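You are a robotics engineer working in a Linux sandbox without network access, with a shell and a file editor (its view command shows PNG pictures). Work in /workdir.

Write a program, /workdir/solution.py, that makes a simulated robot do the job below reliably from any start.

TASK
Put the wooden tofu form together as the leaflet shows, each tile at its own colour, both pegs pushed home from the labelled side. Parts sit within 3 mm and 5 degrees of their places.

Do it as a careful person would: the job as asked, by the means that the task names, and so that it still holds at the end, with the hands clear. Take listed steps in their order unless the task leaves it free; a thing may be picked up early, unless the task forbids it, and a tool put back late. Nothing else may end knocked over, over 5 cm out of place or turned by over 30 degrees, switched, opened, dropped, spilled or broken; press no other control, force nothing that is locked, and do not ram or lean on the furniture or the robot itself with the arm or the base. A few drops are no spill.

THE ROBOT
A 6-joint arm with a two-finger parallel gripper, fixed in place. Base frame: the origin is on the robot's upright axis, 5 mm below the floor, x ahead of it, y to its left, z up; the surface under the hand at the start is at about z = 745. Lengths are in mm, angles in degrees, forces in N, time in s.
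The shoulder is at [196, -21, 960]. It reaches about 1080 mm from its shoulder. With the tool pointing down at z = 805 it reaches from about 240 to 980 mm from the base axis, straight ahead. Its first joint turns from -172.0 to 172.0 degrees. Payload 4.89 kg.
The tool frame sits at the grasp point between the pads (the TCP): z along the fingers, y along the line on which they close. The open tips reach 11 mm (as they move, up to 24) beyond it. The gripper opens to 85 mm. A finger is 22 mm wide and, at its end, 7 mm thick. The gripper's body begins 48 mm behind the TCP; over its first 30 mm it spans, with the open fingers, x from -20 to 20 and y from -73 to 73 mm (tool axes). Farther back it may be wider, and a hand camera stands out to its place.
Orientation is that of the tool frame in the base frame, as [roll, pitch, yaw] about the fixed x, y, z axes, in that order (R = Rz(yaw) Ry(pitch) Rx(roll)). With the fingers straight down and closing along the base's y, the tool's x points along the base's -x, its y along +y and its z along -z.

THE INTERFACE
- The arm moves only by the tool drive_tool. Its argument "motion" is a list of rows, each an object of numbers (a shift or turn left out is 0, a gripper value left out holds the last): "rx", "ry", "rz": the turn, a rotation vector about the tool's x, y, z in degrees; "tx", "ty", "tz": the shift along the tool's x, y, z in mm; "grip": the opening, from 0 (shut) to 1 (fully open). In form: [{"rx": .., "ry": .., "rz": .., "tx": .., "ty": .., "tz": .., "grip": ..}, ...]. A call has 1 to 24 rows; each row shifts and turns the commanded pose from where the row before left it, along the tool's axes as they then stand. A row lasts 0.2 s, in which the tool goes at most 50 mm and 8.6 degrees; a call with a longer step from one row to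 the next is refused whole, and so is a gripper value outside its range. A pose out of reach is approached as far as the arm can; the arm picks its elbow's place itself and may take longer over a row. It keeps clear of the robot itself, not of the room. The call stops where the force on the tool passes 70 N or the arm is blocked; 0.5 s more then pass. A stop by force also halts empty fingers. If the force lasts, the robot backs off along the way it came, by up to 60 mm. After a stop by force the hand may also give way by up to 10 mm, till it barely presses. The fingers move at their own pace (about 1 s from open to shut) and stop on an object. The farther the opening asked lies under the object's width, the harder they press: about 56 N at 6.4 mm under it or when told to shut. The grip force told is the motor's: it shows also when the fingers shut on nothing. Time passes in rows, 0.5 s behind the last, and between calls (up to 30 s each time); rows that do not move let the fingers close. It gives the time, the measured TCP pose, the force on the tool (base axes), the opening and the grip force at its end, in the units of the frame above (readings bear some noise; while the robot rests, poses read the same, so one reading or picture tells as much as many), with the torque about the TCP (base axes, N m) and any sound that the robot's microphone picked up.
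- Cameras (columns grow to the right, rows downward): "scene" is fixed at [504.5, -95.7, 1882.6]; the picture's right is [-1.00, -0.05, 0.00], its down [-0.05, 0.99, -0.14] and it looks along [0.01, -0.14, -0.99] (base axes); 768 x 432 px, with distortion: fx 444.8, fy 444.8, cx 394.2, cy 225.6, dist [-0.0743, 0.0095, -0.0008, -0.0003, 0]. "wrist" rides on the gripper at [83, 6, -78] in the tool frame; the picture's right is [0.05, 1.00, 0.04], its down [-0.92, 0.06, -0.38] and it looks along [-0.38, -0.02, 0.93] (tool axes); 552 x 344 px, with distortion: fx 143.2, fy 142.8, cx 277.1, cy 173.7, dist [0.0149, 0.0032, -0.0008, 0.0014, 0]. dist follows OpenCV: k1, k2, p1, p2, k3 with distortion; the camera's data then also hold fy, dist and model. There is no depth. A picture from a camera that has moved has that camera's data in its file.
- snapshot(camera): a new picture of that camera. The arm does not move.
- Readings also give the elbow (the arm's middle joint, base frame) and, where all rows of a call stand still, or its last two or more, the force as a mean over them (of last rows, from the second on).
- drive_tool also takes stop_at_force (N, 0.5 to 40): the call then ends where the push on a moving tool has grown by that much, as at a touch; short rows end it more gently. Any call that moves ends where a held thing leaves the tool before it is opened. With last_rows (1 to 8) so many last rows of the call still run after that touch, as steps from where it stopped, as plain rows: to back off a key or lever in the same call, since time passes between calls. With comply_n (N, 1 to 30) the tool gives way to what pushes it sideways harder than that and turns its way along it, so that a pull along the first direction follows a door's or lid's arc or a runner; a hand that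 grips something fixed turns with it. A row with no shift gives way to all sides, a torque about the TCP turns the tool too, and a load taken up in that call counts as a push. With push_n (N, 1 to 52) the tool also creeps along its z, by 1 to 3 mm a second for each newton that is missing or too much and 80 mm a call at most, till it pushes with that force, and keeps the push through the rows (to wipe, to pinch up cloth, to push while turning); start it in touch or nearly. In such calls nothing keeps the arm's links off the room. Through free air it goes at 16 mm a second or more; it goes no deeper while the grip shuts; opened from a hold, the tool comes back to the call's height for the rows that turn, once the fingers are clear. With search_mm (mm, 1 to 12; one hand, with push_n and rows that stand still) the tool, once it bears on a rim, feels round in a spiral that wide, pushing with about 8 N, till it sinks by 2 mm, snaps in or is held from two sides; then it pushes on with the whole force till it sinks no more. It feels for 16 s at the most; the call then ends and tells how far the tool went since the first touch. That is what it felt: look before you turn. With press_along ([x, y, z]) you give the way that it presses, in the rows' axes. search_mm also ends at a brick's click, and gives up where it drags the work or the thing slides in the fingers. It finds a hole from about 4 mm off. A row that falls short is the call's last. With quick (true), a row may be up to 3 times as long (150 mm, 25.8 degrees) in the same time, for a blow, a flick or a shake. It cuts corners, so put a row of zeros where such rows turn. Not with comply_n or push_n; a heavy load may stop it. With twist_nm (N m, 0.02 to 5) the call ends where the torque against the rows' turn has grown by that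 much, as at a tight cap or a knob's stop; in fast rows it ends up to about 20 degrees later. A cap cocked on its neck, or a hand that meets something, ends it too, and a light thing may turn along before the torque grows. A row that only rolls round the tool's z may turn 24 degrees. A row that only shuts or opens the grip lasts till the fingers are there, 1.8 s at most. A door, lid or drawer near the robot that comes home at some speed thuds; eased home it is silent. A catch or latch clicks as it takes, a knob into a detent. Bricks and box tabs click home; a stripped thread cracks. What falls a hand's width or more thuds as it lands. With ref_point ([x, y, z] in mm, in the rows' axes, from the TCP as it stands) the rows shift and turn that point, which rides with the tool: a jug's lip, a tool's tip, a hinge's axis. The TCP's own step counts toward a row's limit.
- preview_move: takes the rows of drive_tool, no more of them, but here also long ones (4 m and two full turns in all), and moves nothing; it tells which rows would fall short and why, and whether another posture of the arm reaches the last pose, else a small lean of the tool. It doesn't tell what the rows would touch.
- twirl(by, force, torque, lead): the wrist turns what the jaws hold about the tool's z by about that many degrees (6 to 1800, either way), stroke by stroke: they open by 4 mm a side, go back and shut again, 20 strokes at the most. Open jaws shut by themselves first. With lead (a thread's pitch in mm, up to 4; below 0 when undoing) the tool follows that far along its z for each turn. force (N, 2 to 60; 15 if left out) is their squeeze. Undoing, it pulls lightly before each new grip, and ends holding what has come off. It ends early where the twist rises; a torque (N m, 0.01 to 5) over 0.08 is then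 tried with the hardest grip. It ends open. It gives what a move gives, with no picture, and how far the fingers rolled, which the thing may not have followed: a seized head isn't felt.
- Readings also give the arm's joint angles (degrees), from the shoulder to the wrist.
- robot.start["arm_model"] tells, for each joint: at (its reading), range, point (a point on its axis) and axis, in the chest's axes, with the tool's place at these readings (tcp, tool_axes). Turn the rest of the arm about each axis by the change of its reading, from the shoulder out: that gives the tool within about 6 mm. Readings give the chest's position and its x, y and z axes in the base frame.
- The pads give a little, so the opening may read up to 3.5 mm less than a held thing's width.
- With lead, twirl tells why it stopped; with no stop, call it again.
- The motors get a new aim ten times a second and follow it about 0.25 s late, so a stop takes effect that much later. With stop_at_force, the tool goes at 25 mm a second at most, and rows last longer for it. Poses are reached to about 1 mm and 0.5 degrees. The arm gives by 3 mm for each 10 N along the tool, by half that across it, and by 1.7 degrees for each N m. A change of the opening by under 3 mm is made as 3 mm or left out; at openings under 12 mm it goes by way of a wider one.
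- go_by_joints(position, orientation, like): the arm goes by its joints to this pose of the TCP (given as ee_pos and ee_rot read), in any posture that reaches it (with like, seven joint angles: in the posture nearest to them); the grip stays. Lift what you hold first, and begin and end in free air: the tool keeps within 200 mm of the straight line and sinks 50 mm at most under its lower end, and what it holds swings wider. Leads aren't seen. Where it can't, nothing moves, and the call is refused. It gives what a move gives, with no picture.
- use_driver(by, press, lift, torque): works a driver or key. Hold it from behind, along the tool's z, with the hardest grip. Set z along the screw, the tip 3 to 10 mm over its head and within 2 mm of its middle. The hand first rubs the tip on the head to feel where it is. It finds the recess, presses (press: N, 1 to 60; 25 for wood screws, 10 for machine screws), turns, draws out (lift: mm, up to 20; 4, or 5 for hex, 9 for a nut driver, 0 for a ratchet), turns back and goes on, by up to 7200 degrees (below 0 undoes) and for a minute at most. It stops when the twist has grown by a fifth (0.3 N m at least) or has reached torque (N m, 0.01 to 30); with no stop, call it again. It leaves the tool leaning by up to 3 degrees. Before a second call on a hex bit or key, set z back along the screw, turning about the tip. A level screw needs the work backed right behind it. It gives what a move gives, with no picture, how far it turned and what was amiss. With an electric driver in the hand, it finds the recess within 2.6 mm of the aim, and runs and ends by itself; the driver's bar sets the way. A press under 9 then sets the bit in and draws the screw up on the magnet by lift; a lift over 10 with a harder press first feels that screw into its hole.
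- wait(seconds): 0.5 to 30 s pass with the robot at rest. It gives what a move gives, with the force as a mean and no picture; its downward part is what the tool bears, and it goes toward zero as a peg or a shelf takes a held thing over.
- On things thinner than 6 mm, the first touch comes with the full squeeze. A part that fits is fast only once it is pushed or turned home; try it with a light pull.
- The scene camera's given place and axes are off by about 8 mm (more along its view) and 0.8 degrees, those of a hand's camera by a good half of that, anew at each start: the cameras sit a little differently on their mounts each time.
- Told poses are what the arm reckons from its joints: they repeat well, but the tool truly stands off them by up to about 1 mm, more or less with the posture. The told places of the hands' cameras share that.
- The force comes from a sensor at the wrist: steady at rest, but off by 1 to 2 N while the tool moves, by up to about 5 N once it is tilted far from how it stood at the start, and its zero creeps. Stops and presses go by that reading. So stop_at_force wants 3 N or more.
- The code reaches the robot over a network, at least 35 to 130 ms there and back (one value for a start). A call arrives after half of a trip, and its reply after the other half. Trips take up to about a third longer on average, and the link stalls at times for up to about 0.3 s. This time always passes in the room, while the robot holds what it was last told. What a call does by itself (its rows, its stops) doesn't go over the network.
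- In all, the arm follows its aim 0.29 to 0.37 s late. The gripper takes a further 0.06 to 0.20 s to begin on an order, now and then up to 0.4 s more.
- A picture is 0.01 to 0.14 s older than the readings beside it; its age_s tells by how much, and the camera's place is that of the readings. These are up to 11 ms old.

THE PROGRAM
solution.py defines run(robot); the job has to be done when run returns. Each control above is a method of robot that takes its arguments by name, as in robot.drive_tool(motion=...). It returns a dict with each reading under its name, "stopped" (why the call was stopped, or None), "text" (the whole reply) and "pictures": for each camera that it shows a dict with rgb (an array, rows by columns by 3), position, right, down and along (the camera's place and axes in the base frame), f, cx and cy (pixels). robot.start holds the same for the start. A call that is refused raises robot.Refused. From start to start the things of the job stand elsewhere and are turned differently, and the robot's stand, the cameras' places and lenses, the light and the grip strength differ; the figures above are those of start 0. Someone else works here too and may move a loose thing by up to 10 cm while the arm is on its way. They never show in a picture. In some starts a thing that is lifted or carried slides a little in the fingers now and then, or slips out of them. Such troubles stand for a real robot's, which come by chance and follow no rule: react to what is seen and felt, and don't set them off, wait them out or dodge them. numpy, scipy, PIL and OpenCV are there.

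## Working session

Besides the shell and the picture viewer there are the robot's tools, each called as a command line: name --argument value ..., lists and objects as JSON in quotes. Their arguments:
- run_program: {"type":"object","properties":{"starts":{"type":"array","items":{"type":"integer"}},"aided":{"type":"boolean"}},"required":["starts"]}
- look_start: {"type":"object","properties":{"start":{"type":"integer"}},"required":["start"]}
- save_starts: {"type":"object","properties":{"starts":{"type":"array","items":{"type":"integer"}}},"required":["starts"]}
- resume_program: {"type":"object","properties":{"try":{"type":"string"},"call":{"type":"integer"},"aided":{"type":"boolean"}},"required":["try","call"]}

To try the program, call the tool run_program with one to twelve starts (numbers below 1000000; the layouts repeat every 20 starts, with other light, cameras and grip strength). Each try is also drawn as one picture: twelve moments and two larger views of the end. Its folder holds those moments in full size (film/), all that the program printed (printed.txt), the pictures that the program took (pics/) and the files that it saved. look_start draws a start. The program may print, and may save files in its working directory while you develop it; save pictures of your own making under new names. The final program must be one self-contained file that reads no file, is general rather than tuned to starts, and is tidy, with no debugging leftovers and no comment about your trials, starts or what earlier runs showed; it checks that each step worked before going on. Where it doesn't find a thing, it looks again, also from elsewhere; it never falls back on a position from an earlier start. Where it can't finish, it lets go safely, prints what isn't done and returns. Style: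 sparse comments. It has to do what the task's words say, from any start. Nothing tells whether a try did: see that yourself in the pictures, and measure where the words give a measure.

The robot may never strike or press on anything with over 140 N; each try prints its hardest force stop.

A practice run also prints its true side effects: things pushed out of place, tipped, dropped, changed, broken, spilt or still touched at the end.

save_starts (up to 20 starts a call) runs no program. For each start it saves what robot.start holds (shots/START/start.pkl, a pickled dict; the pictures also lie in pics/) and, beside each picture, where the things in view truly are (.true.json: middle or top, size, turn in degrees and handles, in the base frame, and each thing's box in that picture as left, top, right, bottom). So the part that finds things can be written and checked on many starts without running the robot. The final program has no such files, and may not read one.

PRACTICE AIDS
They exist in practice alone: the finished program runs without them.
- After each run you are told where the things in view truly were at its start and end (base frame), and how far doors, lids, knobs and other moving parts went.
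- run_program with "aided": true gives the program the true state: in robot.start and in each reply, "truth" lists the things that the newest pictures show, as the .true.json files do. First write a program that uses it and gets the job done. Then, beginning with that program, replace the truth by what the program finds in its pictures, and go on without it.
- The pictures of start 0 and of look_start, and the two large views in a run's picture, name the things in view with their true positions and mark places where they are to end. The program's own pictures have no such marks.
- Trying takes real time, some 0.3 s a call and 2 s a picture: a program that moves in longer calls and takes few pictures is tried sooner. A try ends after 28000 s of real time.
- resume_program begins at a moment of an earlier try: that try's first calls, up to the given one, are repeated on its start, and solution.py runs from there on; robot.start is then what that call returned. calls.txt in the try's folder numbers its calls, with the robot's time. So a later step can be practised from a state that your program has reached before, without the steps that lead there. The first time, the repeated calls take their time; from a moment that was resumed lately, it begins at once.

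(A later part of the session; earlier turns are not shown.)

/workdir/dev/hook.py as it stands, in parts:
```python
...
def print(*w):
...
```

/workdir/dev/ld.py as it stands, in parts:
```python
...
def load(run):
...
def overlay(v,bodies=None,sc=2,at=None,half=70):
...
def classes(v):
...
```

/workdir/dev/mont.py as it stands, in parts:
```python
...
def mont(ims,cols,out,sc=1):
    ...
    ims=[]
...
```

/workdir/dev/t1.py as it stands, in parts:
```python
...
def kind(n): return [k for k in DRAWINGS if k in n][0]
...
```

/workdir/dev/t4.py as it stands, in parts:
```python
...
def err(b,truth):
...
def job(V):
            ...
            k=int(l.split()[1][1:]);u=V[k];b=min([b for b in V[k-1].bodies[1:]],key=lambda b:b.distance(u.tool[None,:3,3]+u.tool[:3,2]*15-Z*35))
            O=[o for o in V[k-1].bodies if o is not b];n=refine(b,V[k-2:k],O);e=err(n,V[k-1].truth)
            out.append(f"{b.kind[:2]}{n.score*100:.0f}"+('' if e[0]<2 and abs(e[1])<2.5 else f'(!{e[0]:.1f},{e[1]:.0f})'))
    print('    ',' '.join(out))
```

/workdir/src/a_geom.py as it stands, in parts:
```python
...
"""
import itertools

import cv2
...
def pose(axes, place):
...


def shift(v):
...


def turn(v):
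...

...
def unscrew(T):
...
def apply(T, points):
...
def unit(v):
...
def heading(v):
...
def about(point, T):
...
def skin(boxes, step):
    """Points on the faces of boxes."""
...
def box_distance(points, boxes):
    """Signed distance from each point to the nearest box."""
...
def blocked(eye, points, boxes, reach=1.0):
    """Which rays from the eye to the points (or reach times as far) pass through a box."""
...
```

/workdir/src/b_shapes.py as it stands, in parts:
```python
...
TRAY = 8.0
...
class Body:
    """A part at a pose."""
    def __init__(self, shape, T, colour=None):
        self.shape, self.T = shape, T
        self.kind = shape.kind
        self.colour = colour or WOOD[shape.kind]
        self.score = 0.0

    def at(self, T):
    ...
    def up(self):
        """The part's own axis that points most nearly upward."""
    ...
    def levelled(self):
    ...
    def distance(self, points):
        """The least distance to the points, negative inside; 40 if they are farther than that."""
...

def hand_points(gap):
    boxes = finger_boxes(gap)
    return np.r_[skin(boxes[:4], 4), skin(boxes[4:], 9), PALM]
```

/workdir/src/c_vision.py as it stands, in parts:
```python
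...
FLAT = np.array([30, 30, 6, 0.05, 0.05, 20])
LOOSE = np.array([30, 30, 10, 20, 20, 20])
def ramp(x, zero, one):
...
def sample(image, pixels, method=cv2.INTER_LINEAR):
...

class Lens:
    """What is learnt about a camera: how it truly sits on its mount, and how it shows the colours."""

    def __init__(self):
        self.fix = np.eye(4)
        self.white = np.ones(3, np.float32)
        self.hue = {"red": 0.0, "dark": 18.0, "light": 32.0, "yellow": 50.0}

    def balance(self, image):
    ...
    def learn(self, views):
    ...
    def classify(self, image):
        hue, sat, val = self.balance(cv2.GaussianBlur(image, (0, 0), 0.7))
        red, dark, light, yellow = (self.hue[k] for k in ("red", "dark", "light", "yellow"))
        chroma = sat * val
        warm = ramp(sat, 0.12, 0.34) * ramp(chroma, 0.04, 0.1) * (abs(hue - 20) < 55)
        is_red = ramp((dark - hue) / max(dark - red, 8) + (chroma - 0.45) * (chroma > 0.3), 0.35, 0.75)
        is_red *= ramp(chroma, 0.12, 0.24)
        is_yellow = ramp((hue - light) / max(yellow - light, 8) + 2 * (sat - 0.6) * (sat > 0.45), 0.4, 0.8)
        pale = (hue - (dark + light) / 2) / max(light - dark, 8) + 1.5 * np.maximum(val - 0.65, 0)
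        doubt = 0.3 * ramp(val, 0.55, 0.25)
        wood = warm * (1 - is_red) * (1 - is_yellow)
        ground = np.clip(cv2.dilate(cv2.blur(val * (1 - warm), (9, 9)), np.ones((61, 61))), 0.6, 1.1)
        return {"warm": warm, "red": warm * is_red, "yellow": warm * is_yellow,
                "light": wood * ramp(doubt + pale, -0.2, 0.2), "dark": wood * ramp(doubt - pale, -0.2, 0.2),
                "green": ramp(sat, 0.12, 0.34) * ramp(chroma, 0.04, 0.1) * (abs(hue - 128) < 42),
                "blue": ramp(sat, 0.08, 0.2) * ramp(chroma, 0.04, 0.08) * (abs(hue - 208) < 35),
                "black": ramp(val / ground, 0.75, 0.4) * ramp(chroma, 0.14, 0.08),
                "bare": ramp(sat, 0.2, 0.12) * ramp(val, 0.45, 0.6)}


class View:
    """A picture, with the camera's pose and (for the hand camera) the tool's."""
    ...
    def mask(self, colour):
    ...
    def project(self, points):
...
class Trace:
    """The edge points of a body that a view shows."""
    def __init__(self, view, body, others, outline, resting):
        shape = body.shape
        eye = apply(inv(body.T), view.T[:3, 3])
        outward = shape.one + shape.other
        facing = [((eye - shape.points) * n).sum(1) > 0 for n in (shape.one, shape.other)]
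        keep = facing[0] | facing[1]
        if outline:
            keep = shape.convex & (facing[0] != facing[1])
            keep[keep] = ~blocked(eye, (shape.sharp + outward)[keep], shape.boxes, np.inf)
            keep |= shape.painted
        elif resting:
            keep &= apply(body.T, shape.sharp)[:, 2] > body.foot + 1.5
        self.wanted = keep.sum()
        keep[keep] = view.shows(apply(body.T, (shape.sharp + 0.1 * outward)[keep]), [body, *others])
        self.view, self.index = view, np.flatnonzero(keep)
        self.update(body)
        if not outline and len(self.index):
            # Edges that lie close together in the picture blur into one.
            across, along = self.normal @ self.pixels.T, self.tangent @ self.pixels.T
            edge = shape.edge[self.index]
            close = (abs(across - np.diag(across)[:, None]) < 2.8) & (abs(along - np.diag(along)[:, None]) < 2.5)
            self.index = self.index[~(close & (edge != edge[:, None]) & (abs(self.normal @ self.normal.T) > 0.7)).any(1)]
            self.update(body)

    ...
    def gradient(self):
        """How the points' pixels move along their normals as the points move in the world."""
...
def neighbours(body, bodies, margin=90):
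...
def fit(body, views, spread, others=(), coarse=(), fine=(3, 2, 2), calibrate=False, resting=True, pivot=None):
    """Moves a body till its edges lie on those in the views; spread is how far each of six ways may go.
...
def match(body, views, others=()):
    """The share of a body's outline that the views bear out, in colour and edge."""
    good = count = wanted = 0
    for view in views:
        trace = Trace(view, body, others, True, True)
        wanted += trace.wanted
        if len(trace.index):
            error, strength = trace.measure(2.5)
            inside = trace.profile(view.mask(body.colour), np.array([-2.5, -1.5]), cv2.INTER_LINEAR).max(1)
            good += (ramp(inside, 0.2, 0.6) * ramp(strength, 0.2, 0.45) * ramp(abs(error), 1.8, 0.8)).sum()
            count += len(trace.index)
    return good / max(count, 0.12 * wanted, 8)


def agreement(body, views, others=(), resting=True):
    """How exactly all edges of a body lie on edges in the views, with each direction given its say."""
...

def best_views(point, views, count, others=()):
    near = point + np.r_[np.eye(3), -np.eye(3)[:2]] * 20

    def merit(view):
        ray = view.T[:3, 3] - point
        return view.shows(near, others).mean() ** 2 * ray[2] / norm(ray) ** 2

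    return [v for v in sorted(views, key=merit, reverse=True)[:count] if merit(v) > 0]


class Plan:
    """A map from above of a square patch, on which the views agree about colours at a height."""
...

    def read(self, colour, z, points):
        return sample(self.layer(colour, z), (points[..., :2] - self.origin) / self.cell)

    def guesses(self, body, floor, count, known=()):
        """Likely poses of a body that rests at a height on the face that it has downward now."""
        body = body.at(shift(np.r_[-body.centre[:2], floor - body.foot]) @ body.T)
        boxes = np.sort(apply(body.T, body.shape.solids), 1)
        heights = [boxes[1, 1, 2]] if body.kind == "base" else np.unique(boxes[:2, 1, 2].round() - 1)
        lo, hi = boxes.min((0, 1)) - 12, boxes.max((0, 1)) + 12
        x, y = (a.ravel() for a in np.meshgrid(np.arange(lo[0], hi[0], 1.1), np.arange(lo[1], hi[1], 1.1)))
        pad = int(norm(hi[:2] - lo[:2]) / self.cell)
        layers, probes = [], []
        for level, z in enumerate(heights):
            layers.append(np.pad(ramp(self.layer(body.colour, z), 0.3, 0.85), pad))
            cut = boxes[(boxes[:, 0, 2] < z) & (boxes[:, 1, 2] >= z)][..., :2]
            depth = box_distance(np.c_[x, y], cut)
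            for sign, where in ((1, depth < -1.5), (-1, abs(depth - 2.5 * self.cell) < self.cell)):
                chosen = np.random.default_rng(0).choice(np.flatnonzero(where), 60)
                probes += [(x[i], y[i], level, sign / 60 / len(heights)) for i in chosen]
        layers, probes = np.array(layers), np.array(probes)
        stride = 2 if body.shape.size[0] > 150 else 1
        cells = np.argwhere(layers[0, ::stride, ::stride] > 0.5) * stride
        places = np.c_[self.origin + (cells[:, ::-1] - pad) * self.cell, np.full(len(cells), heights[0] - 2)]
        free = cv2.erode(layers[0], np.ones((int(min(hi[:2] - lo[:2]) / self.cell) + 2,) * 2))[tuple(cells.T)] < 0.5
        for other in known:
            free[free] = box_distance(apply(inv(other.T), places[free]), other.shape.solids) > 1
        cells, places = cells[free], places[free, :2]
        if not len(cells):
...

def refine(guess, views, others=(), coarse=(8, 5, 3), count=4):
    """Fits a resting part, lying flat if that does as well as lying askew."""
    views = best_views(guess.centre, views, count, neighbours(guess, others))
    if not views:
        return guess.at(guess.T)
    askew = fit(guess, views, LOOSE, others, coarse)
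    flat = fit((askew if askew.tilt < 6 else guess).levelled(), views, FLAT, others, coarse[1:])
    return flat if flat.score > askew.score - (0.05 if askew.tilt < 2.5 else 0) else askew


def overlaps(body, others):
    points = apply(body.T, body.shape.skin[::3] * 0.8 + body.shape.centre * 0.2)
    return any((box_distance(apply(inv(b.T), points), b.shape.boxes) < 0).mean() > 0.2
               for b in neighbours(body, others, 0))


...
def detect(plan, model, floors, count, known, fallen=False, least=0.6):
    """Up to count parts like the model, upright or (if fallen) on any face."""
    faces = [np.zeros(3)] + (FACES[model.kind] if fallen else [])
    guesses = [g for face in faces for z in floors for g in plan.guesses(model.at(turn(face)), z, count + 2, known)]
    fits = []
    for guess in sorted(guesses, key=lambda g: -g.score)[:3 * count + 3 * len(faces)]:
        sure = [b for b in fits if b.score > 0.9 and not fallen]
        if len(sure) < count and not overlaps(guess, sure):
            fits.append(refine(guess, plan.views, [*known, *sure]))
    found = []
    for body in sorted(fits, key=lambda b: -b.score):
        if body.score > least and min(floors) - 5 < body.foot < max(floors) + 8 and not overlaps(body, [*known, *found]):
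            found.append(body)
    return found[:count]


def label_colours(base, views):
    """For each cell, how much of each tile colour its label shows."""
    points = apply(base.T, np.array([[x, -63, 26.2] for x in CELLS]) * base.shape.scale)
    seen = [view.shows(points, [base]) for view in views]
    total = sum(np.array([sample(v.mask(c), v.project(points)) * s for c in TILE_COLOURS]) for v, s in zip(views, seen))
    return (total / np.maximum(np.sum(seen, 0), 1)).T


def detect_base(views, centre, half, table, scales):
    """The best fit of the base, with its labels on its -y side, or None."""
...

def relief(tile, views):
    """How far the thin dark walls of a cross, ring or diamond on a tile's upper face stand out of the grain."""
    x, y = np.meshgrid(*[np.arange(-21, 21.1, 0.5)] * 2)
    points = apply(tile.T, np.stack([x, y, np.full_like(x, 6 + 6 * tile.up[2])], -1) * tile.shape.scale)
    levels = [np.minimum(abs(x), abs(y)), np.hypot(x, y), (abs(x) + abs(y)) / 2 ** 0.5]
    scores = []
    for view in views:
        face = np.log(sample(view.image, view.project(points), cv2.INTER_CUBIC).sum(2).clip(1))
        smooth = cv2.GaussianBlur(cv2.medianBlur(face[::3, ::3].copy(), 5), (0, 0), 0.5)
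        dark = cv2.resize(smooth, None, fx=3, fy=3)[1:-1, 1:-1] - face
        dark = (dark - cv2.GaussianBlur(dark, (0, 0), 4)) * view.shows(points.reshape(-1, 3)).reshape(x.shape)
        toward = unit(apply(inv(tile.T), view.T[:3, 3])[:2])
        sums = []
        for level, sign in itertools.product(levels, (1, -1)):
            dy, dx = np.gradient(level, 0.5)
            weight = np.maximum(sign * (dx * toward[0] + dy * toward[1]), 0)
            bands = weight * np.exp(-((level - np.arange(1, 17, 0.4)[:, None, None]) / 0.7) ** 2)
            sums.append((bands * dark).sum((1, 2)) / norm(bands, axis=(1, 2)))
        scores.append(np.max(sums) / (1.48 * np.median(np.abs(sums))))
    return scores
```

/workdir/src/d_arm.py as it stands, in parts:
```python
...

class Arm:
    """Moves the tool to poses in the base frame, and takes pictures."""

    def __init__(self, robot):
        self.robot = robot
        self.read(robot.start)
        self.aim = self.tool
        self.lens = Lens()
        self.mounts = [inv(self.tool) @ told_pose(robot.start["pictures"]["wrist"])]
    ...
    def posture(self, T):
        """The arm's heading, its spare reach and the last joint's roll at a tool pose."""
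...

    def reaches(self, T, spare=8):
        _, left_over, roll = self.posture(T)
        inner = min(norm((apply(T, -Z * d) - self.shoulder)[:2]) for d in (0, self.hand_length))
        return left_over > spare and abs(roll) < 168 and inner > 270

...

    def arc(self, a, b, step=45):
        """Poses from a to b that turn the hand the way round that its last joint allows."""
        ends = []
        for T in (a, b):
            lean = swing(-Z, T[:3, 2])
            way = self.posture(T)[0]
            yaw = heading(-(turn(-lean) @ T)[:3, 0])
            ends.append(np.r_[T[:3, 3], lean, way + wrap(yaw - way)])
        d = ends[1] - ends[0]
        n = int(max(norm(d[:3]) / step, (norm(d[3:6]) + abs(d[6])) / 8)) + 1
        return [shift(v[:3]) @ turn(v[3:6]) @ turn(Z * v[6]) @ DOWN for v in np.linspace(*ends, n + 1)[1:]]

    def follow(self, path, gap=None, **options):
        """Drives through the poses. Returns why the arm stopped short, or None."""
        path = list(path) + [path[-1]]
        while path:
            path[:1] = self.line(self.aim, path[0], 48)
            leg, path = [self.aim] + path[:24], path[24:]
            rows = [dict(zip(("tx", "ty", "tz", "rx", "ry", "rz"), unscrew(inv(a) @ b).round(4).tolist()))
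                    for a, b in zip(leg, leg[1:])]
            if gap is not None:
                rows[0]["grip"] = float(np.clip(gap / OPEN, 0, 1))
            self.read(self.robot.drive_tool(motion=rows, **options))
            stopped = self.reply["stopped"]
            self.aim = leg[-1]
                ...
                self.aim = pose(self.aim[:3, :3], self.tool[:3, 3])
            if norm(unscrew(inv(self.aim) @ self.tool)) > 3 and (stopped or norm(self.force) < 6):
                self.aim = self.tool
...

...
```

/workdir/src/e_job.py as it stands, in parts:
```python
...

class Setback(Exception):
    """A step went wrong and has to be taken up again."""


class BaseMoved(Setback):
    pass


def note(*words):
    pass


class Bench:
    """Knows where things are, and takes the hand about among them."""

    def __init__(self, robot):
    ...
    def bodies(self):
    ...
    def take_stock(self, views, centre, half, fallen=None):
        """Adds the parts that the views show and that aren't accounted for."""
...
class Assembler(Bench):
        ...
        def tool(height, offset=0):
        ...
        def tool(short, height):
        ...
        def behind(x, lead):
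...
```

View /workdir/tmp/o.png

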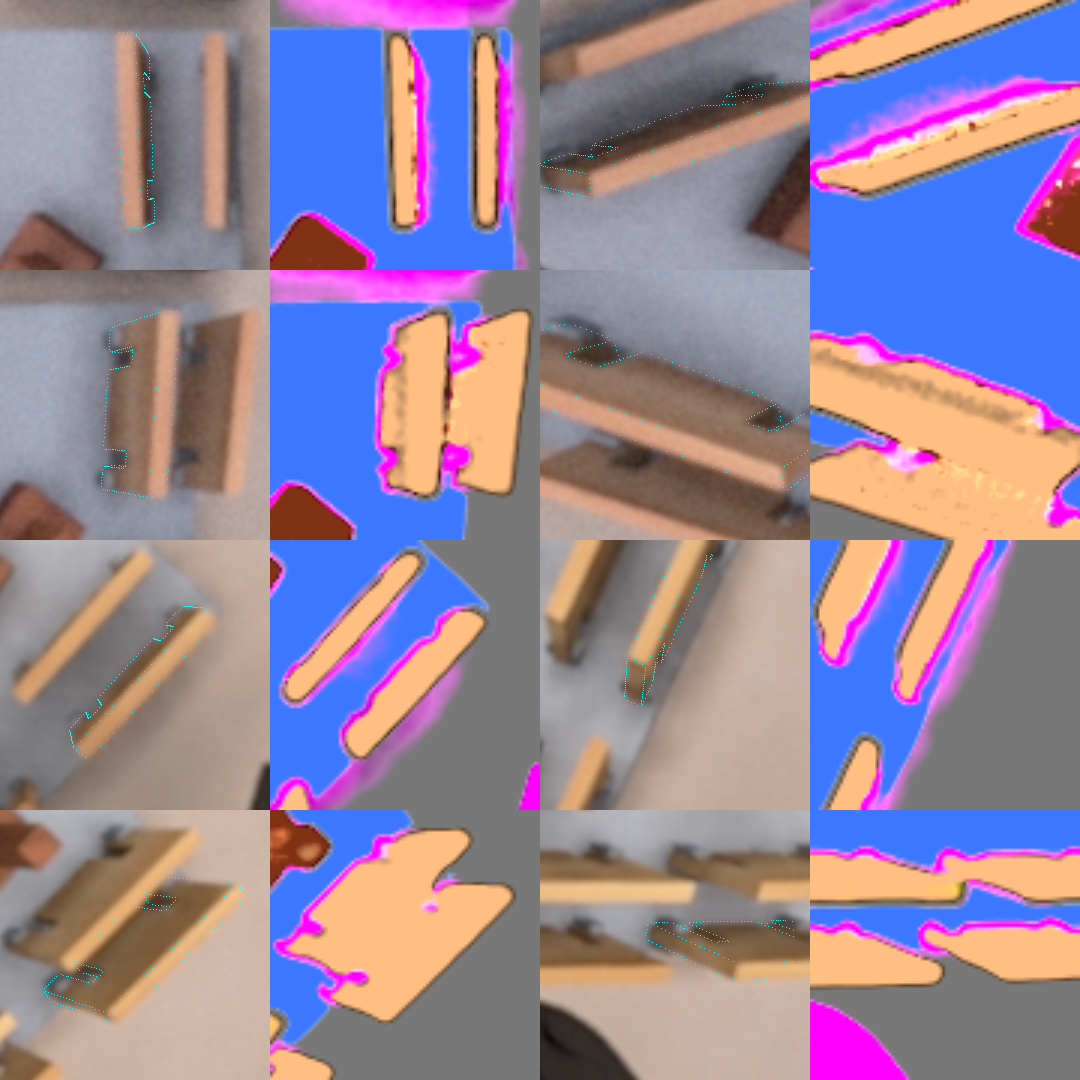

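```bash
cd /workdir && python3 - <<'E'
s=open('/workdir/src/c_vision.py').read()
s=s.replace("""            keep[keep] = ~blocked(eye, (shape.sharp + outward)[keep], shape.boxes, np.inf)
""","""            for behind in [b for b in (body, *others) if b.colour == body.colour]:
                T = inv(behind.T) @ body.T
                keep[keep] = ~blocked(apply(T, eye), apply(T, (shape.sharp + outward)[keep]), behind.shape.boxes, np.inf)
""")
s=s.replace("""            good += (ramp(inside, 0.2, 0.6) * ramp(strength, 0.2, 0.45) * ramp(abs(error), 1.8, 0.8)).sum()
            count += len(trace.index)
""","""            borne = ramp(inside, 0.2, 0.6) * ramp(strength, 0.2, 0.45) * ramp(abs(error), 1.8, 0.8)
            shade = sample(view.mask("black"), trace.pixels - trace.normal) * (body.colour != "black")
            good += borne.sum()
            count += (1 - 0.7 * shade * (1 - borne)).sum()
""")
open('/workdir/src/c_vision.py','w').write(s)
E
cat > dev/t5.py <<'E'
exec(open('dev/t4.py').read().split("\nif __name__")[0])
ims=[]
for r in ('012_start5','012_start11','012_start35'):
    V=None;V=load(r);j,i=job(V);views=V[i-17:i];j.take_stock(views,j.base.centre,750);print(r,i,[b.kind[:2]+str(round(b.score*100)) for b in j.loose])
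    for t in V[i-8].truth+V[i].truth:
        c=np.array(t['centre'])
        if min(norm(c-b.centre) for b in j.bodies())>45:
            print(t['name'],c,t['tilt']);j.loose.append(Body(j.shapes['peg'],shift(c)))
            for v in best_views(c,views,3):
                x,y=np.clip(v.project(c),60,v.size-60).astype(int)
                ims+= [overlay(v,[],2,c,60),cv2.resize(classes(v)[y-60:y+60,x-60:x+60],None,fx=2,fy=2)]
mont(ims,6,'tmp/o.png',1)
E
python3 dev/t5.py; head -5 runs/012_start5/notes.txt | cut -c1-250
```

```text
012_start5 17 ['ba96', 'si98', 'cr96', 'cr95', 'cr95', 'cr93', 'bl99', 'pe100', 'pe100', 'ti100', 'ti95', 'ti95', 'bl68']
press block [ 347. -547.  777.] 0
012_start11 28 ['ba97', 'si97', 'si94', 'cr98', 'cr97', 'cr97', 'cr89', 'bl100', 'bl99', 'bl96', 'pe99', 'ti97', 'ti90', 'ti98']
locking peg [686. -47. 740.] 0
012_start35 34 ['ba91', 'si97', 'cr84', 'cr81', 'cr79', 'bl100', 'bl95', 'bl95', 'pe98', 'pe96', 'ti97', 'ti99', 'ti95', 'cr84']
mould side [ 439. -452.  781.] 0
27s p10 base 0 0.88 1.91
47s p16 calibrated 0.91 4 300.27 746.43 [ 1.06 -0.56 1.49 0.01 0.38 0.33] -12.57
47s p16 stock [('bar', (0.95)), ('side', (0.96)), ('side', (0.96)), ('cross', (0.94)), ('cross', (0.92)), ('cross', (0.92)), ('cross', (0.9)), ('block', (0.93)), ('block', (0.9)), ('peg', (1.0)), ('peg', (1.0)), ('tile', (0.99)), ('tile', (0.95)), ('
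47s p16 mould side
62s p18   seen 0.93 0.00 8.21 [ 0.08 -0.09 -0.57 -0.01 -0.03 -0.02]
```

View /workdir/tmp/o.png

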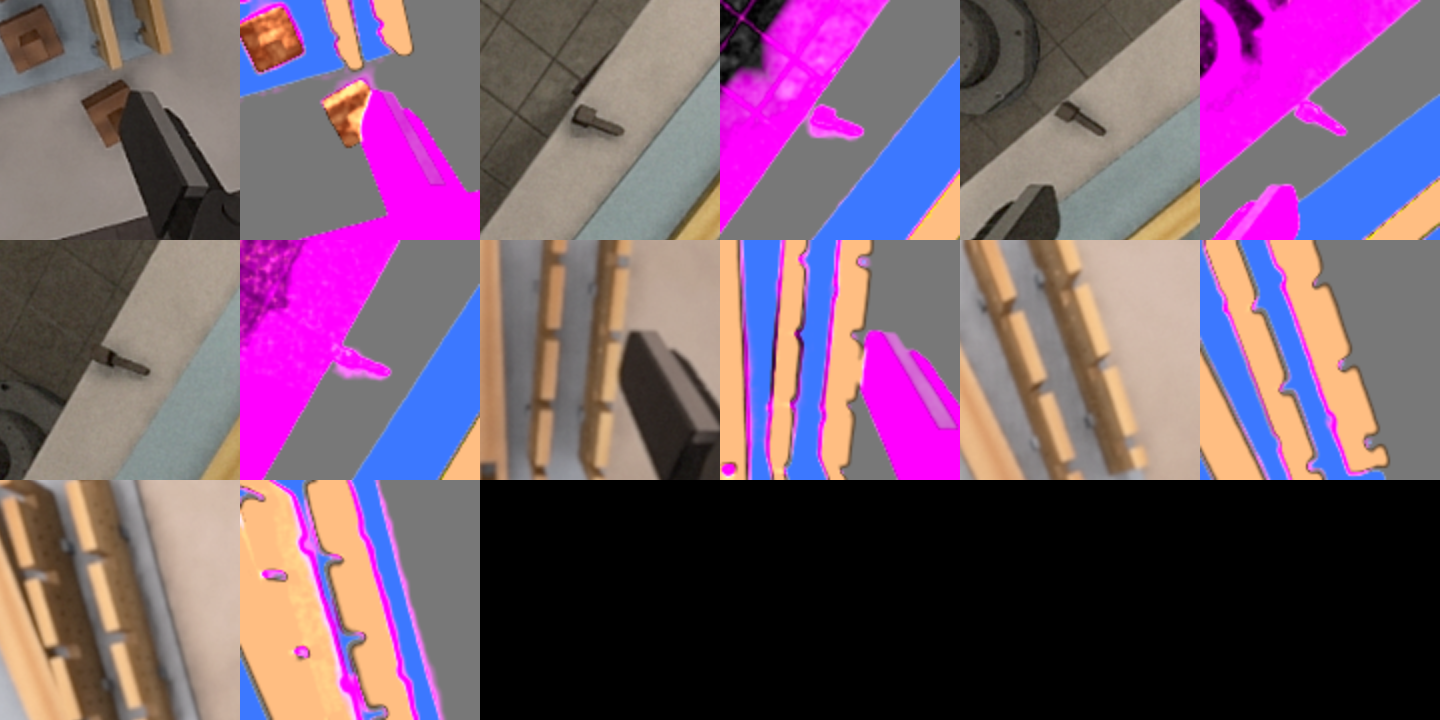

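```bash
cd /workdir && python3 - <<'E'
s=open('/workdir/src/c_vision.py').read()
s=s.replace("""        pale = (hue - (dark + light) / 2) / max(light - dark, 8) + 1.5 * np.maximum(val - 0.65, 0)
        doubt = 0.3 * ramp(val, 0.55, 0.25)
""","""        pale = (hue - dark) / max(light - dark, 8)
        is_light = ramp(pale + 0.9 * (val - 0.6), 0.3, 0.7)
        light_in_shade = 0.6 * ramp(pale + 0.3 * ramp(val, 0.55, 0.25), 0.35, 0.7)
""")
s=s.replace('''"light": wood * ramp(doubt + pale, -0.2, 0.2), "dark": wood * ramp(doubt - pale, -0.2, 0.2),''','''"light": wood * np.maximum(is_light, light_in_shade), "dark": wood * (1 - is_light),''')
s=s.replace("""            layers.append(np.pad(ramp(self.layer(body.colour, z), 0.3, 0.85), pad))
""","""            layer = ramp(self.layer(body.colour, z), 0.3, 0.85)
            if body.colour == "black":
                layer = layer - cv2.morphologyEx(layer, cv2.MORPH_OPEN, disc(17 / self.cell))
            layers.append(np.pad(layer, pad))
""")
s=s.replace("""class Lens:""","""def disc(radius):
    return cv2.getStructuringElement(cv2.MORPH_ELLIPSE, (2 * int(radius) + 1,) * 2)


class Lens:""")
a=s.index("def refine(");b=s.index("def overlaps")
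s=s[:a]+'''def refine(guess, views, others=(), coarse=(8, 5, 3)):
    """Fits a resting part, lying flat if that does as well as lying askew."""
    views = best_views(guess.centre, views, 4, neighbours(guess, others))
    if not views:
        return guess.at(guess.T)
    askew = fit(guess, views, LOOSE, others, coarse)
    flat = fit((askew if askew.tilt < 6 else guess).levelled(), views, FLAT, others, coarse[1:])
    for body in (flat, askew):
        body.merit = body.score + agreement(body, views, others)
    return flat if flat.merit > askew.merit - (0.15 if askew.tilt < 3.5 else 0.01) else askew


'''+s[b:]
s=s.replace("""    for body in sorted(fits, key=lambda b: -b.score):
        if body.score > least""","""    for body in sorted(fits, key=lambda b: -b.merit - 0.15 * (b.up[2] == 1)):
        if body.score > least""")
open('/workdir/src/c_vision.py','w').write(s)
s=open('/workdir/src/b_shapes.py').read()
s=s.replace("self.score = 0.0","self.score = self.merit = 0.0")
open('/workdir/src/b_shapes.py','w').write(s)
s=open('/workdir/dev/t4.py').read()
s=s.replace("e=err(n,V[k-1].truth)\n","e=err(n,V[k-1].truth);m=refine(n,V[k-2:k+1],O,(4,3));f=err(m,u.truth)\n").replace("{e[1]:.0f})'))","{e[1]:.0f})')+('' if f[0]<2 and abs(f[1])<2.5 else f'[!{f[0]:.1f},{f[1]:.0f}]'))")
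open('/workdir/dev/t4.py','w').write(s)
E
(python3 dev/t4.py 012_start{1,2,3,5,6} > tmp/a.txt 2>&1 &  python3 dev/t4.py 012_start{7,8,9,11,35} > tmp/b.txt 2>&1; wait); cat tmp/a.txt tmp/b.txt
```

```text
012_start1 6 15 ba94 si98 si96 cr93 cr91 cr90 cr83 bl99 bl97 bl98 pe100 pe100 ti99 ti89 ti100
     si99 si98 ti98 ti100 ti92 ti89
012_start2 9 15 ba85 si93 cr82 bl97 bl94 bl95 pe97 pe93 ti91 ti80 ti90 si71(!27) cr84 cr77 cr72
     si91 si93 ti94 ti92(!2.1,0) ti89 cr82
012_start3 6 15 ba95 si97 si99 cr92 cr90 cr85 cr79 bl99 bl100 bl99 pe100 pe99 ti99 ti96 ti100
     si99 si98 ti98 ti100 ti95 cr98 cr97 cr97 cr95
012_start5 7 14 ba96 si98 si98 cr95 cr95 cr96 cr94 bl99 bl96 pe100 pe100 ti100 ti95 ti95
     si99 si100 ti100[!80.9,0] ti100 ti100 ti96 cr97 cr98 cr97 cr100 bl99 bl97 bl98 ba96 pe100(!2.2,4) pe100
012_start6 6 15 ba93 si96 si96 cr89 cr81 cr87 cr81 bl94 bl97 bl95 pe100 pe98 ti100 ti96 ti99
     si92 si98 ti99 ti100 ti95
012_start7 6 15 ba95 si97 si98 cr95 cr96 cr93 cr92 bl98 bl98 bl100 pe100 pe100 ti98 ti98 ti97
     si98 si99 si0 ti98(!2.1,-1) ti97 ti100 ti98(!4.8,8) cr97 cr97 cr98 cr98 bl100 bl99 bl100 ba93 pe100
012_start8 6 15 ba92 si96 si97 cr95 cr90 cr87 cr91 bl100 bl99 bl95 pe100 pe100 ti98 ti94 ti99
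     si98 si96 ti98 ti100 ti93 cr97 cr93 cr96 cr94 bl100 bl99 bl99 ba96[!37.6,0] ba90 pe100 pe100
012_start9 6 15 ba94 si98 si94 cr92 cr90 cr85 cr88 bl99 bl98 bl100 pe100 pe99 ti100 ti97 ti99
     si97 si98 ti99 ti99 ti99 cr98 cr98 cr97 cr96 bl100 bl99 bl99 ba94 pe100 pe100
012_start11 7 14 ba97 si97 si94 cr94 cr93 cr92 cr83 bl100 bl99 bl96 pe99 ti97 ti90 ti98
     si99 si99 ti96 ti98(!2.5,-2) ti95 cr90 cr91 cr92
012_start35 7 14 ba91 si96 cr83 cr82 cr78 bl100 bl95 bl95 pe96 pe98 ti97 ti99 ti95 cr84
     si96 si95 ti100 ti99 ti94 ti99 ti87(!0.7,3) cr93 cr86 cr88 cr83 bl100 bl96 bl96 ba84 pe99 pe99(!1.2,-3)
```

```bash
cd /workdir && cat > dev/t5.py <<'E'
exec(open('dev/t4.py').read().split("\nif __name__")[0])
ims=[]
for r,k in (('012_start2','side'),('012_start11','peg'),('012_start35','side')):
    V=None;V=load(r);j,i=job(V);views=V[i-17:i];P=Plan(views,j.base.centre,750);m=Body(j.shapes[k],np.eye(4))
    for z in (0,8):
        for g in P.guesses(m,j.table+z,4,j.bodies()):
            n=refine(g,views,j.bodies());print(r,z,round(g.score,2),apply(inv(g.T),err(g,V[i].truth)[2]['centre'])[:2],'->',round(n.score,2),round(n.merit,2),round(err(n,V[i].truth)[0]),round(n.tilt),round(n.foot-j.table))
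    c=[t['centre'] for t in V[i].truth if k in t['name']][0 if k=='peg' else 1]
    if k=='peg': c=[686,-47,0]
    x,y=((np.array(c[:2])-P.origin)/2).astype(int);l=P.layer(m.colour,j.table+(8 if k=='peg' else 57*j.scale))[y-70:y+70,x-70:x+70]
    ims.append(cv2.resize(np.dstack([l*255]*3).astype(np.uint8),None,fx=2,fy=2))
mont(ims,6,'tmp/o.png',1)
E
python3 dev/t5.py
```

```text
012_start2 0 0.77 [632.27  48.54] -> 0.57 1.08 645 0 2
012_start2 0 0.76 [630.92  96.68] -> 0.6 1.05 648 0 2
012_start2 0 0.68 [-3.08  0.1 ] -> 0.92 1.73 1 0 9
012_start2 0 0.65 [18.95  0.69] -> 0.71 1.21 27 0 8
012_start2 8 0.72 [21.55 -2.35] -> 0.71 1.21 27 0 8
012_start2 8 0.68 [628.    93.94] -> 0.51 0.95 636 0 2
012_start2 8 0.63 [626.62  48.71] -> 0.5 0.99 619 0 2
012_start2 8 0.6 [-0.47 -2.8 ] -> 0.92 1.73 1 0 9
012_start11 0 0.83 [-3.84  1.04] -> 0.99 1.88 2 0 0
012_start11 0 0.76 [-124.84  517.2 ] -> 0.36 0.87 572 0 -6
012_start11 0 0.63 [-148.81 -737.12] -> 0.12 0.79 765 11 -5
012_start11 0 0.63 [-360.08 -745.24] -> 0.16 0.9 837 20 -7
012_start11 8 0.78 [-122.02  520.03] -> 0.53 0.96 561 19 -4
012_start11 8 0.75 [-5.79 -0.23] -> 0.99 1.88 2 0 0
012_start11 8 0.64 [-361.19 -736.82] -> 0.21 1.02 827 11 4
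012_start11 8 0.63 [-148.81 -725.8 ] -> 0.15 0.68 733 0 6
012_start35 0 0.68 [-632.56  137.89] -> 0.51 0.91 633 0 2
012_start35 0 0.67 [-644.35   64.36] -> 0.54 0.93 652 5 2
012_start35 0 0.58 [-57.12 -41.23] -> 0.69 1.05 73 0 -25
012_start35 0 0.57 [ 3.18 -7.21] -> 0.93 1.77 0 0 8
012_start35 8 0.63 [-636.01  135.85] -> 0.48 0.88 639 0 2
012_start35 8 0.6 [-638.81   63.23] -> 0.56 0.97 641 5 2
012_start35 8 0.54 [-246.71  382.56] -> 0.14 0.37 460 0 6
012_start35 8 0.51 [ 0.3  -4.25] -> 0.93 1.77 0 0 8
```

View /workdir/tmp/o.png

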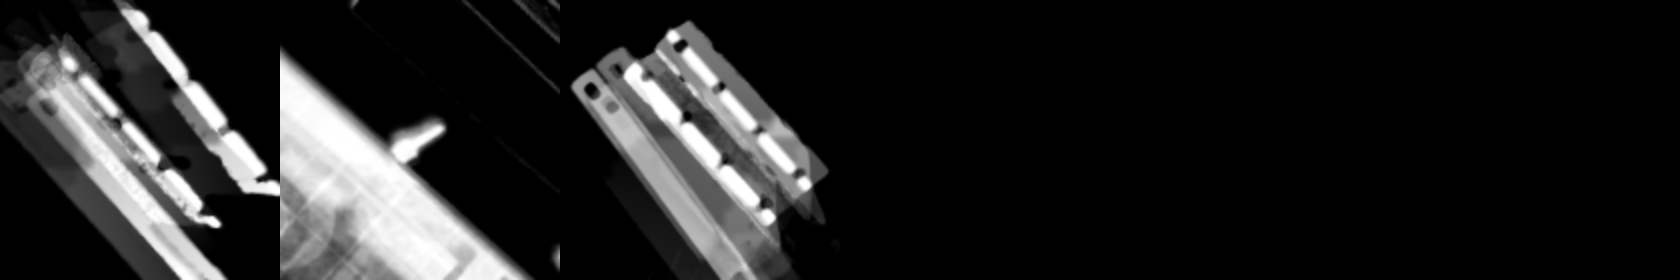

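```bash
cd /workdir && python3 - <<'E'
s=open('/workdir/src/c_vision.py').read()
s=s.replace("light_in_shade = 0.6 *","light_in_shade = 0.55 *").replace("layer = ramp(self.layer(body.colour, z), 0.3, 0.85)","layer = ramp(self.layer(body.colour, z), 0.42, 0.88)")
s=s.replace("""        layers, probes = [], []
        for level""","""        boxes = np.sort(apply(body.T, body.shape.boxes), 1)
        layers, probes = [], []
        for level""")
s=s.replace("heights = [boxes[1, 1, 2]] if body.kind","heights = [boxes[0, 1, 2] - 1] if body.kind")
s=s.replace("""            depth = box_distance(np.c_[x, y], cut)
            for sign, where in ((1, depth < -1.5), (-1, abs(depth - 2.5 * self.cell) < self.cell)):
                chosen = np.random.default_rng(0).choice(np.flatnonzero(where), 60)
                probes += [(x[i], y[i], level, sign / 60 / len(heights)) for i in chosen]
""","""            depth = box_distance(np.c_[x, y], cut)
            for sign, where in ((1, depth < -1.5), (-1, abs(depth - 2.5 * self.cell) < self.cell)):
                chosen = np.random.default_rng(0).choice(np.flatnonzero(where), 90)
                probes += [(x[i], y[i], level, sign / 90 / len(heights)) for i in chosen]
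""")
s=s.replace("z, count + 2, known)]","z, count + 4, known)]").replace("[:3 * count + 3 * len(faces)]","[:3 * count + 3 * len(faces) + 4]")
open('/workdir/src/c_vision.py','w').write(s)
E
sed -i 's/j.table+z,4,/j.table+z,5,/; s/for z in (0,8)/for z in ((0,) if k=="peg" else (8,))/; s/round(g.score,2),apply.*\[:2\],.->./round(g.score,2),g.centre[:2],"->"/' dev/t5.py; python3 dev/t5.py
```

```text
012_start2 8 0.81 [905.18 -32.82] -> 0.91 1.73 1 0 9
012_start2 8 0.74 [969.18 -68.82] -> 0.95 1.79 1 0 9
012_start2 8 0.62 [ 545.18 -552.82] -> 0.51 0.95 636 0 2
012_start2 8 0.61 [ 517.18 -516.82] -> 0.5 0.98 619 0 2
012_start2 8 0.5 [ 873.18 -488.82] -> 0.34 0.71 432 12 -16
012_start11 0 0.9 [854.    64.56] -> 0.99 1.88 2 0 0
012_start11 0 0.79 [686.   -49.44] -> 0.99 1.81 2 0 -1
012_start11 0 0.75 [1308.   -211.44] -> 0.39 0.78 546 8 -3
012_start11 0 0.64 [1106.   -673.44] -> 0.15 0.72 751 0 -7
012_start11 0 0.62 [ 854.   -855.44] -> 0.14 0.82 831 0 -7
012_start35 8 0.75 [ 439.51 -453.55] -> 0.94 1.81 0 0 8
012_start35 8 0.6 [ 399.51 -417.55] -> 0.93 1.77 0 0 8
012_start35 8 0.59 [843.51  58.45] -> 0.48 0.88 639 0 2
012_start35 8 0.59 [811.51  86.45] -> 0.54 0.93 652 5 2
012_start35 8 0.59 [ 891.51 -497.55] -> 0.13 0.39 459 0 7
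```

```bash
cd /workdir && cp -r src tmp/src_012 && python3 - <<'E'
s=open('/workdir/src/c_vision.py').read()
a=s.index("def relief(")
s=s[:a]+'''def relief(tile, view):
    """The darkness of a tile's upper face along the lines where a cross, ring or diamond would show its walls."""
    x, y = np.meshgrid(*[np.arange(-21, 21.1, 0.5)] * 2)
    points = apply(tile.T, np.stack([x, y, np.full_like(x, 12)], -1) * tile.shape.scale)
    face = np.log(sample(view.image, view.project(points), cv2.INTER_CUBIC).sum(2).clip(1))
    smooth = cv2.GaussianBlur(cv2.medianBlur(face[::3, ::3].copy(), 5), (0, 0), 0.5)
    dark = cv2.resize(smooth, None, fx=3, fy=3)[1:-1, 1:-1] - face
    dark -= cv2.GaussianBlur(dark, (0, 0), 4)
    toward = unit(apply(inv(tile.T), view.T[:3, 3])[:2])
    sums = []
    for level in (np.minimum(abs(x), abs(y)), np.hypot(x, y), (abs(x) + abs(y)) / 2 ** 0.5):
        dy, dx = np.gradient(level, 0.5)
        lines = np.exp(-((level - np.arange(1, 17, 0.4)[:, None, None]) / 0.7) ** 2)
        for sign in (1, -1):
            walls = lines * np.maximum(sign * (dx * toward[0] + dy * toward[1]), 0)
            sums.append((walls * dark).sum((1, 2)) / norm(walls, axis=(1, 2)))
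    return np.array(sums)


def standout(values):
    """The largest value, in standard deviations of the bulk."""
    return values.max() / (1.48 * np.median(abs(values)) + 1e-9)


class Ground:
    """The table top: where the trays lie, and how much bare room there is round a point."""

    def __init__(self, plan, table, scale):
        self.origin, self.cell = plan.origin, plan.cell
        blue = (plan.layer("blue", table + TRAY * scale) > 0.5).astype(np.float32)
        trays = cv2.morphologyEx(cv2.morphologyEx(blue, cv2.MORPH_OPEN, disc(2)), cv2.MORPH_CLOSE, disc(20))
        self.heights = (table + TRAY * scale * trays).astype(np.float32)
        bare = (plan.layer("bare", table) > 0.75) & (trays == 0)
        self.rooms = cv2.distanceTransform(bare.astype(np.uint8), cv2.DIST_L2, 5) * self.cell

    def room(self, points):
        return sample(self.rooms, (points[:, :2] - self.origin) / self.cell)

    def clearance(self, points):
        return (points[:, 2] - sample(self.heights, (points[:, :2] - self.origin) / self.cell)).min()


'''
a=s.index("    def read(self, colour, z, points)");b=s.index("    def guesses")
s=s[:a]+s[b:]
a=s.index("def refine(");b=s.index("def label_colours")
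s=s[:a]+'''def refine(guess, views, others=(), coarse=(8, 5, 3)):
    """Fits a resting part, lying flat if that does as well as lying askew."""
    views = best_views(guess.centre, views, 4, neighbours(guess, others))
    if not views:
        return guess.at(guess.T)
    askew = fit(guess, views, LOOSE, others, coarse)
    flat = fit((askew if askew.tilt < 6 else guess).levelled(), views, FLAT, others, coarse[1:])
    for body in (flat, askew):
        body.merit = body.score + agreement(body, views, others) + 0.06 * (body.up[2] == 1)
    return flat if flat.merit > askew.merit - (0.15 if askew.tilt < 3.5 else 0.01) else askew


def refine_any_way(guess, views, others):
    """A peg looks much alike on its four long faces, so each of them is tried."""
    first = refine(guess, views, others)
    rolls = (90, 180, 270) if guess.kind == "peg" and first.score > 0.45 else ()
    return max([first] + [refine(first.turned(Y * roll), views, others) for roll in rolls], key=lambda b: b.merit)


def overlaps(body, others):
    points = apply(body.T, body.shape.skin[::3] * 0.8 + body.shape.centre * 0.2)
    return any((box_distance(apply(inv(b.T), points), b.shape.boxes) < 0).mean() > 0.2
               for b in neighbours(body, others, 0))


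FALLS = {"side": [X * 90, X * 180], "cross": [X * 90, X * 180], "bar": [X * 90], "tile": [X * 90],
         "block": [X * 90, X * 113], "peg": [Y * 90, Y * -90, X * 90]}


def detect(plan, model, floors, count, known, fallen, least):
    """Up to count parts like the model, upright or (if fallen) on any face."""
    faces = [np.zeros(3)] + (FALLS[model.kind] if fallen else [])
    fits = []
    for face in faces:
        guesses = [g for z in floors for g in plan.guesses(model.at(turn(face)), z, count + 4, known)]
        for guess in sorted(guesses, key=lambda g: -g.score)[:3 * count + 7]:
            sure = [b for b in fits if b.score > 0.9 and not fallen]
            if len(sure) < count and not overlaps(guess, sure):
                fits.append(refine_any_way(guess, plan.views, [*known, *sure]))
    found = []
    for body in sorted(fits, key=lambda b: -b.merit):
        height, points = body.foot - floors[0], apply(body.T, body.shape.skin)
        borne = height > -5 and (height < 22 or any(b.distance(points) < 6 for b in known))
        if body.score > least and borne and not overlaps(body, [*known, *found]):
            found.append(body)
    return found[:count]


'''+s[b:]
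s=s.replace('''def best_views(''','''def in_sight(body, views, others):
    """The share of a body's outline that the views can show."""
    traces = [Trace(view, body, neighbours(body, others), True, True) for view in views]
    return sum(len(t.index) for t in traces) / max(sum(t.wanted for t in traces), 1)


def best_views(''')
s=s.replace("""        boxes = np.sort(apply(body.T, body.shape.solids), 1)
""","""        level = body.levelled().T
        boxes = np.sort(apply(level, body.shape.solids), 1)
""").replace("""        boxes = np.sort(apply(body.T, body.shape.boxes), 1)
        layers, probes = [], []
        for level, z""","""        boxes = np.sort(apply(level, body.shape.boxes), 1)
        layers, probes = [], []
        for number, z""").replace("(x[i], y[i], level, sign","(x[i], y[i], number, sign")
open('/workdir/src/c_vision.py','w').write(s)

s=open('/workdir/src/b_shapes.py').read()
s=s.replace('''        self.score = self.merit = 0.0

    def at(self, T):
        return Body(self.shape, T, self.colour)
''','''        self.score = self.merit = 0.0
        self.relief_below = np.inf

    def at(self, T):
        twin = Body(self.shape, T, self.colour)
        twin.relief_below = self.relief_below
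        return twin

    def turned(self, v):
        return self.at(self.T @ about(self.shape.centre, turn(v)))
''')
s=s.replace("def hand_points(gap):","@functools.lru_cache(64)\ndef hand_points(gap):")
open('/workdir/src/b_shapes.py','w').write(s)
s=open('/workdir/src/a_geom.py').read()
s=s.replace("import itertools\n","import collections\nimport functools\nimport itertools\n")
open('/workdir/src/a_geom.py','w').write(s)

s=open('/workdir/src/d_arm.py').read()
s=s.replace('''class Arm:''','''class Setback(Exception):
    """A step went wrong and has to be taken up again."""


def rows_along(path):
    return [dict(zip(("tx", "ty", "tz", "rx", "ry", "rz"), unscrew(inv(a) @ b).round(4).tolist()))
            for a, b in zip(path, path[1:])]


def apart(a, b):
    """The distance between two poses, with a degree counted as a millimetre."""
    return norm(unscrew(inv(a) @ b))


class Arm:''')
s=s.replace('''            rows = [dict(zip(("tx", "ty", "tz", "rx", "ry", "rz"), unscrew(inv(a) @ b).round(4).tolist()))
                    for a, b in zip(leg, leg[1:])]
''','''            rows = rows_along(leg)
''').replace("if norm(unscrew(inv(self.aim) @ self.tool)) > 3 and","if apart(self.aim, self.tool) > 3 and")
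s=s.replace('''    def follow(self''','''    def can_follow(self, path):
        """Asks the robot whether it could go through the poses."""
        try:
            return "short by" not in self.robot.preview_move(motion=rows_along([self.aim] + path))["text"]
        except self.robot.Refused:
            return True

    def follow(self''')
s=s.replace('''    def arc(self, a, b, step=45):''','''    def arc(self, a, b, step=45, turn_step=8):''').replace("abs(d[6])) / 8)) + 1","abs(d[6])) / turn_step)) + 1")
s=s.replace('''    def reaches(self, T, spare=8):
''','''    def wrist_points(self, T):
        """Points on the underside of the wrist's links at a tool pose."""
        left = turn(Z * self.posture(T)[0])[:3, 1]
        out = unit(np.cross(T[:3, 2], left))
        a, b = (v.reshape(-1, 1) for v in np.meshgrid(np.linspace(-0.5, 1.8, 14), np.linspace(-0.5, 1.5, 12)))
        return apply(T, -Z * self.hand_length) - a * out * self.wrist_offset - b * left * self.side_offset - Z * 60

    def reaches(self, T):
''').replace("return left_over > spare and","return left_over > 8 and")
open('/workdir/src/d_arm.py','w').write(s)
E
python3 - <<'E'
exec(open('/workdir/dev/ld.py').read().split("if __name__")[0])
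import json
H=[]
for i in range(40):
    s=pickle.load(open(f'/workdir/shots/{i}/start.pkl','rb'))
    class R: start=s
    a=Arm(R)
    t=json.load(open(glob.glob(f'/workdir/shots/{i}/pics/*scene.true.json')[0]));t=t if isinstance(t,list) else t.get('things',t)
    b=[np.array(x['centre']) for x in t if 'base' in x['name']][0]
    sc=View(s['pictures']['scene'],Lens());sc.lens.learn([sc]);h=detect_base([sc],a.shoulder,1000,745,(1.0,))
    H.append(f"{i}:{heading(b-a.shoulder):.0f}/{norm((b-a.shoulder)[:2]):.0f}/{heading(a.tool[:3,3]-a.shoulder):.0f}"+(f"({h.score:.1f},{norm((h.centre-b)[:2]):.0f})" if h else '()'))
print(' '.join(H));print(a.hand_length,a.side_offset,a.wrist_offset,a.span)
E
```

```text
0:-27/636/-82(2.5,20) 1:-45/607/-6(1.6,24) 2:-25/723/-45(2.5,19) 3:-27/690/-73(1.4,37) 4:-34/658/-34(0.6,129) 5:-12/584/-32(1.1,35) 6:-9/692/3(1.6,18) 7:-44/593/-55(0.8,162) 8:-44/615/-36(1.4,29) 9:-29/700/-17(1.6,3) 10:-28/690/-38(0.6,118) 11:-38/659/-41(1.6,21) 12:-25/651/-69(2.8,13) 13:-31/687/-6(1.5,13) 14:-29/515/-89(1.5,6) 15:-16/557/-21(0.6,149) 16:-23/659/-20(1.2,26) 17:-34/583/-31() 18:-2/594/-5(0.9,76) 19:-31/515/-94(2.7,11) 20:-27/636/-71(2.5,24) 21:-45/607/1(1.8,28) 22:-25/722/-38(1.1,37) 23:-27/690/-82(1.7,10) 24:-34/658/-78(1.8,12) 25:-12/584/-52(1.5,37) 26:-9/692/-21(1.7,32) 27:-44/593/-84(2.7,9) 28:-44/615/-56(0.8,138) 29:-29/700/-69(1.7,3) 30:-28/690/-76(1.2,41) 31:-38/659/-92(1.9,12) 32:-25/651/-76(2.8,14) 33:-31/686/-26(2.0,26) 34:-29/515/-45(1.2,9) 35:-16/557/-46(2.8,34) 36:-23/659/-68(2.7,19) 37:-34/583/-16(1.0,28) 38:-2/594/-2(0.4,164) 39:-31/515/-75(2.8,17)
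242.0988 133.943559672096 99.91435607624427 816.9625418747088
```

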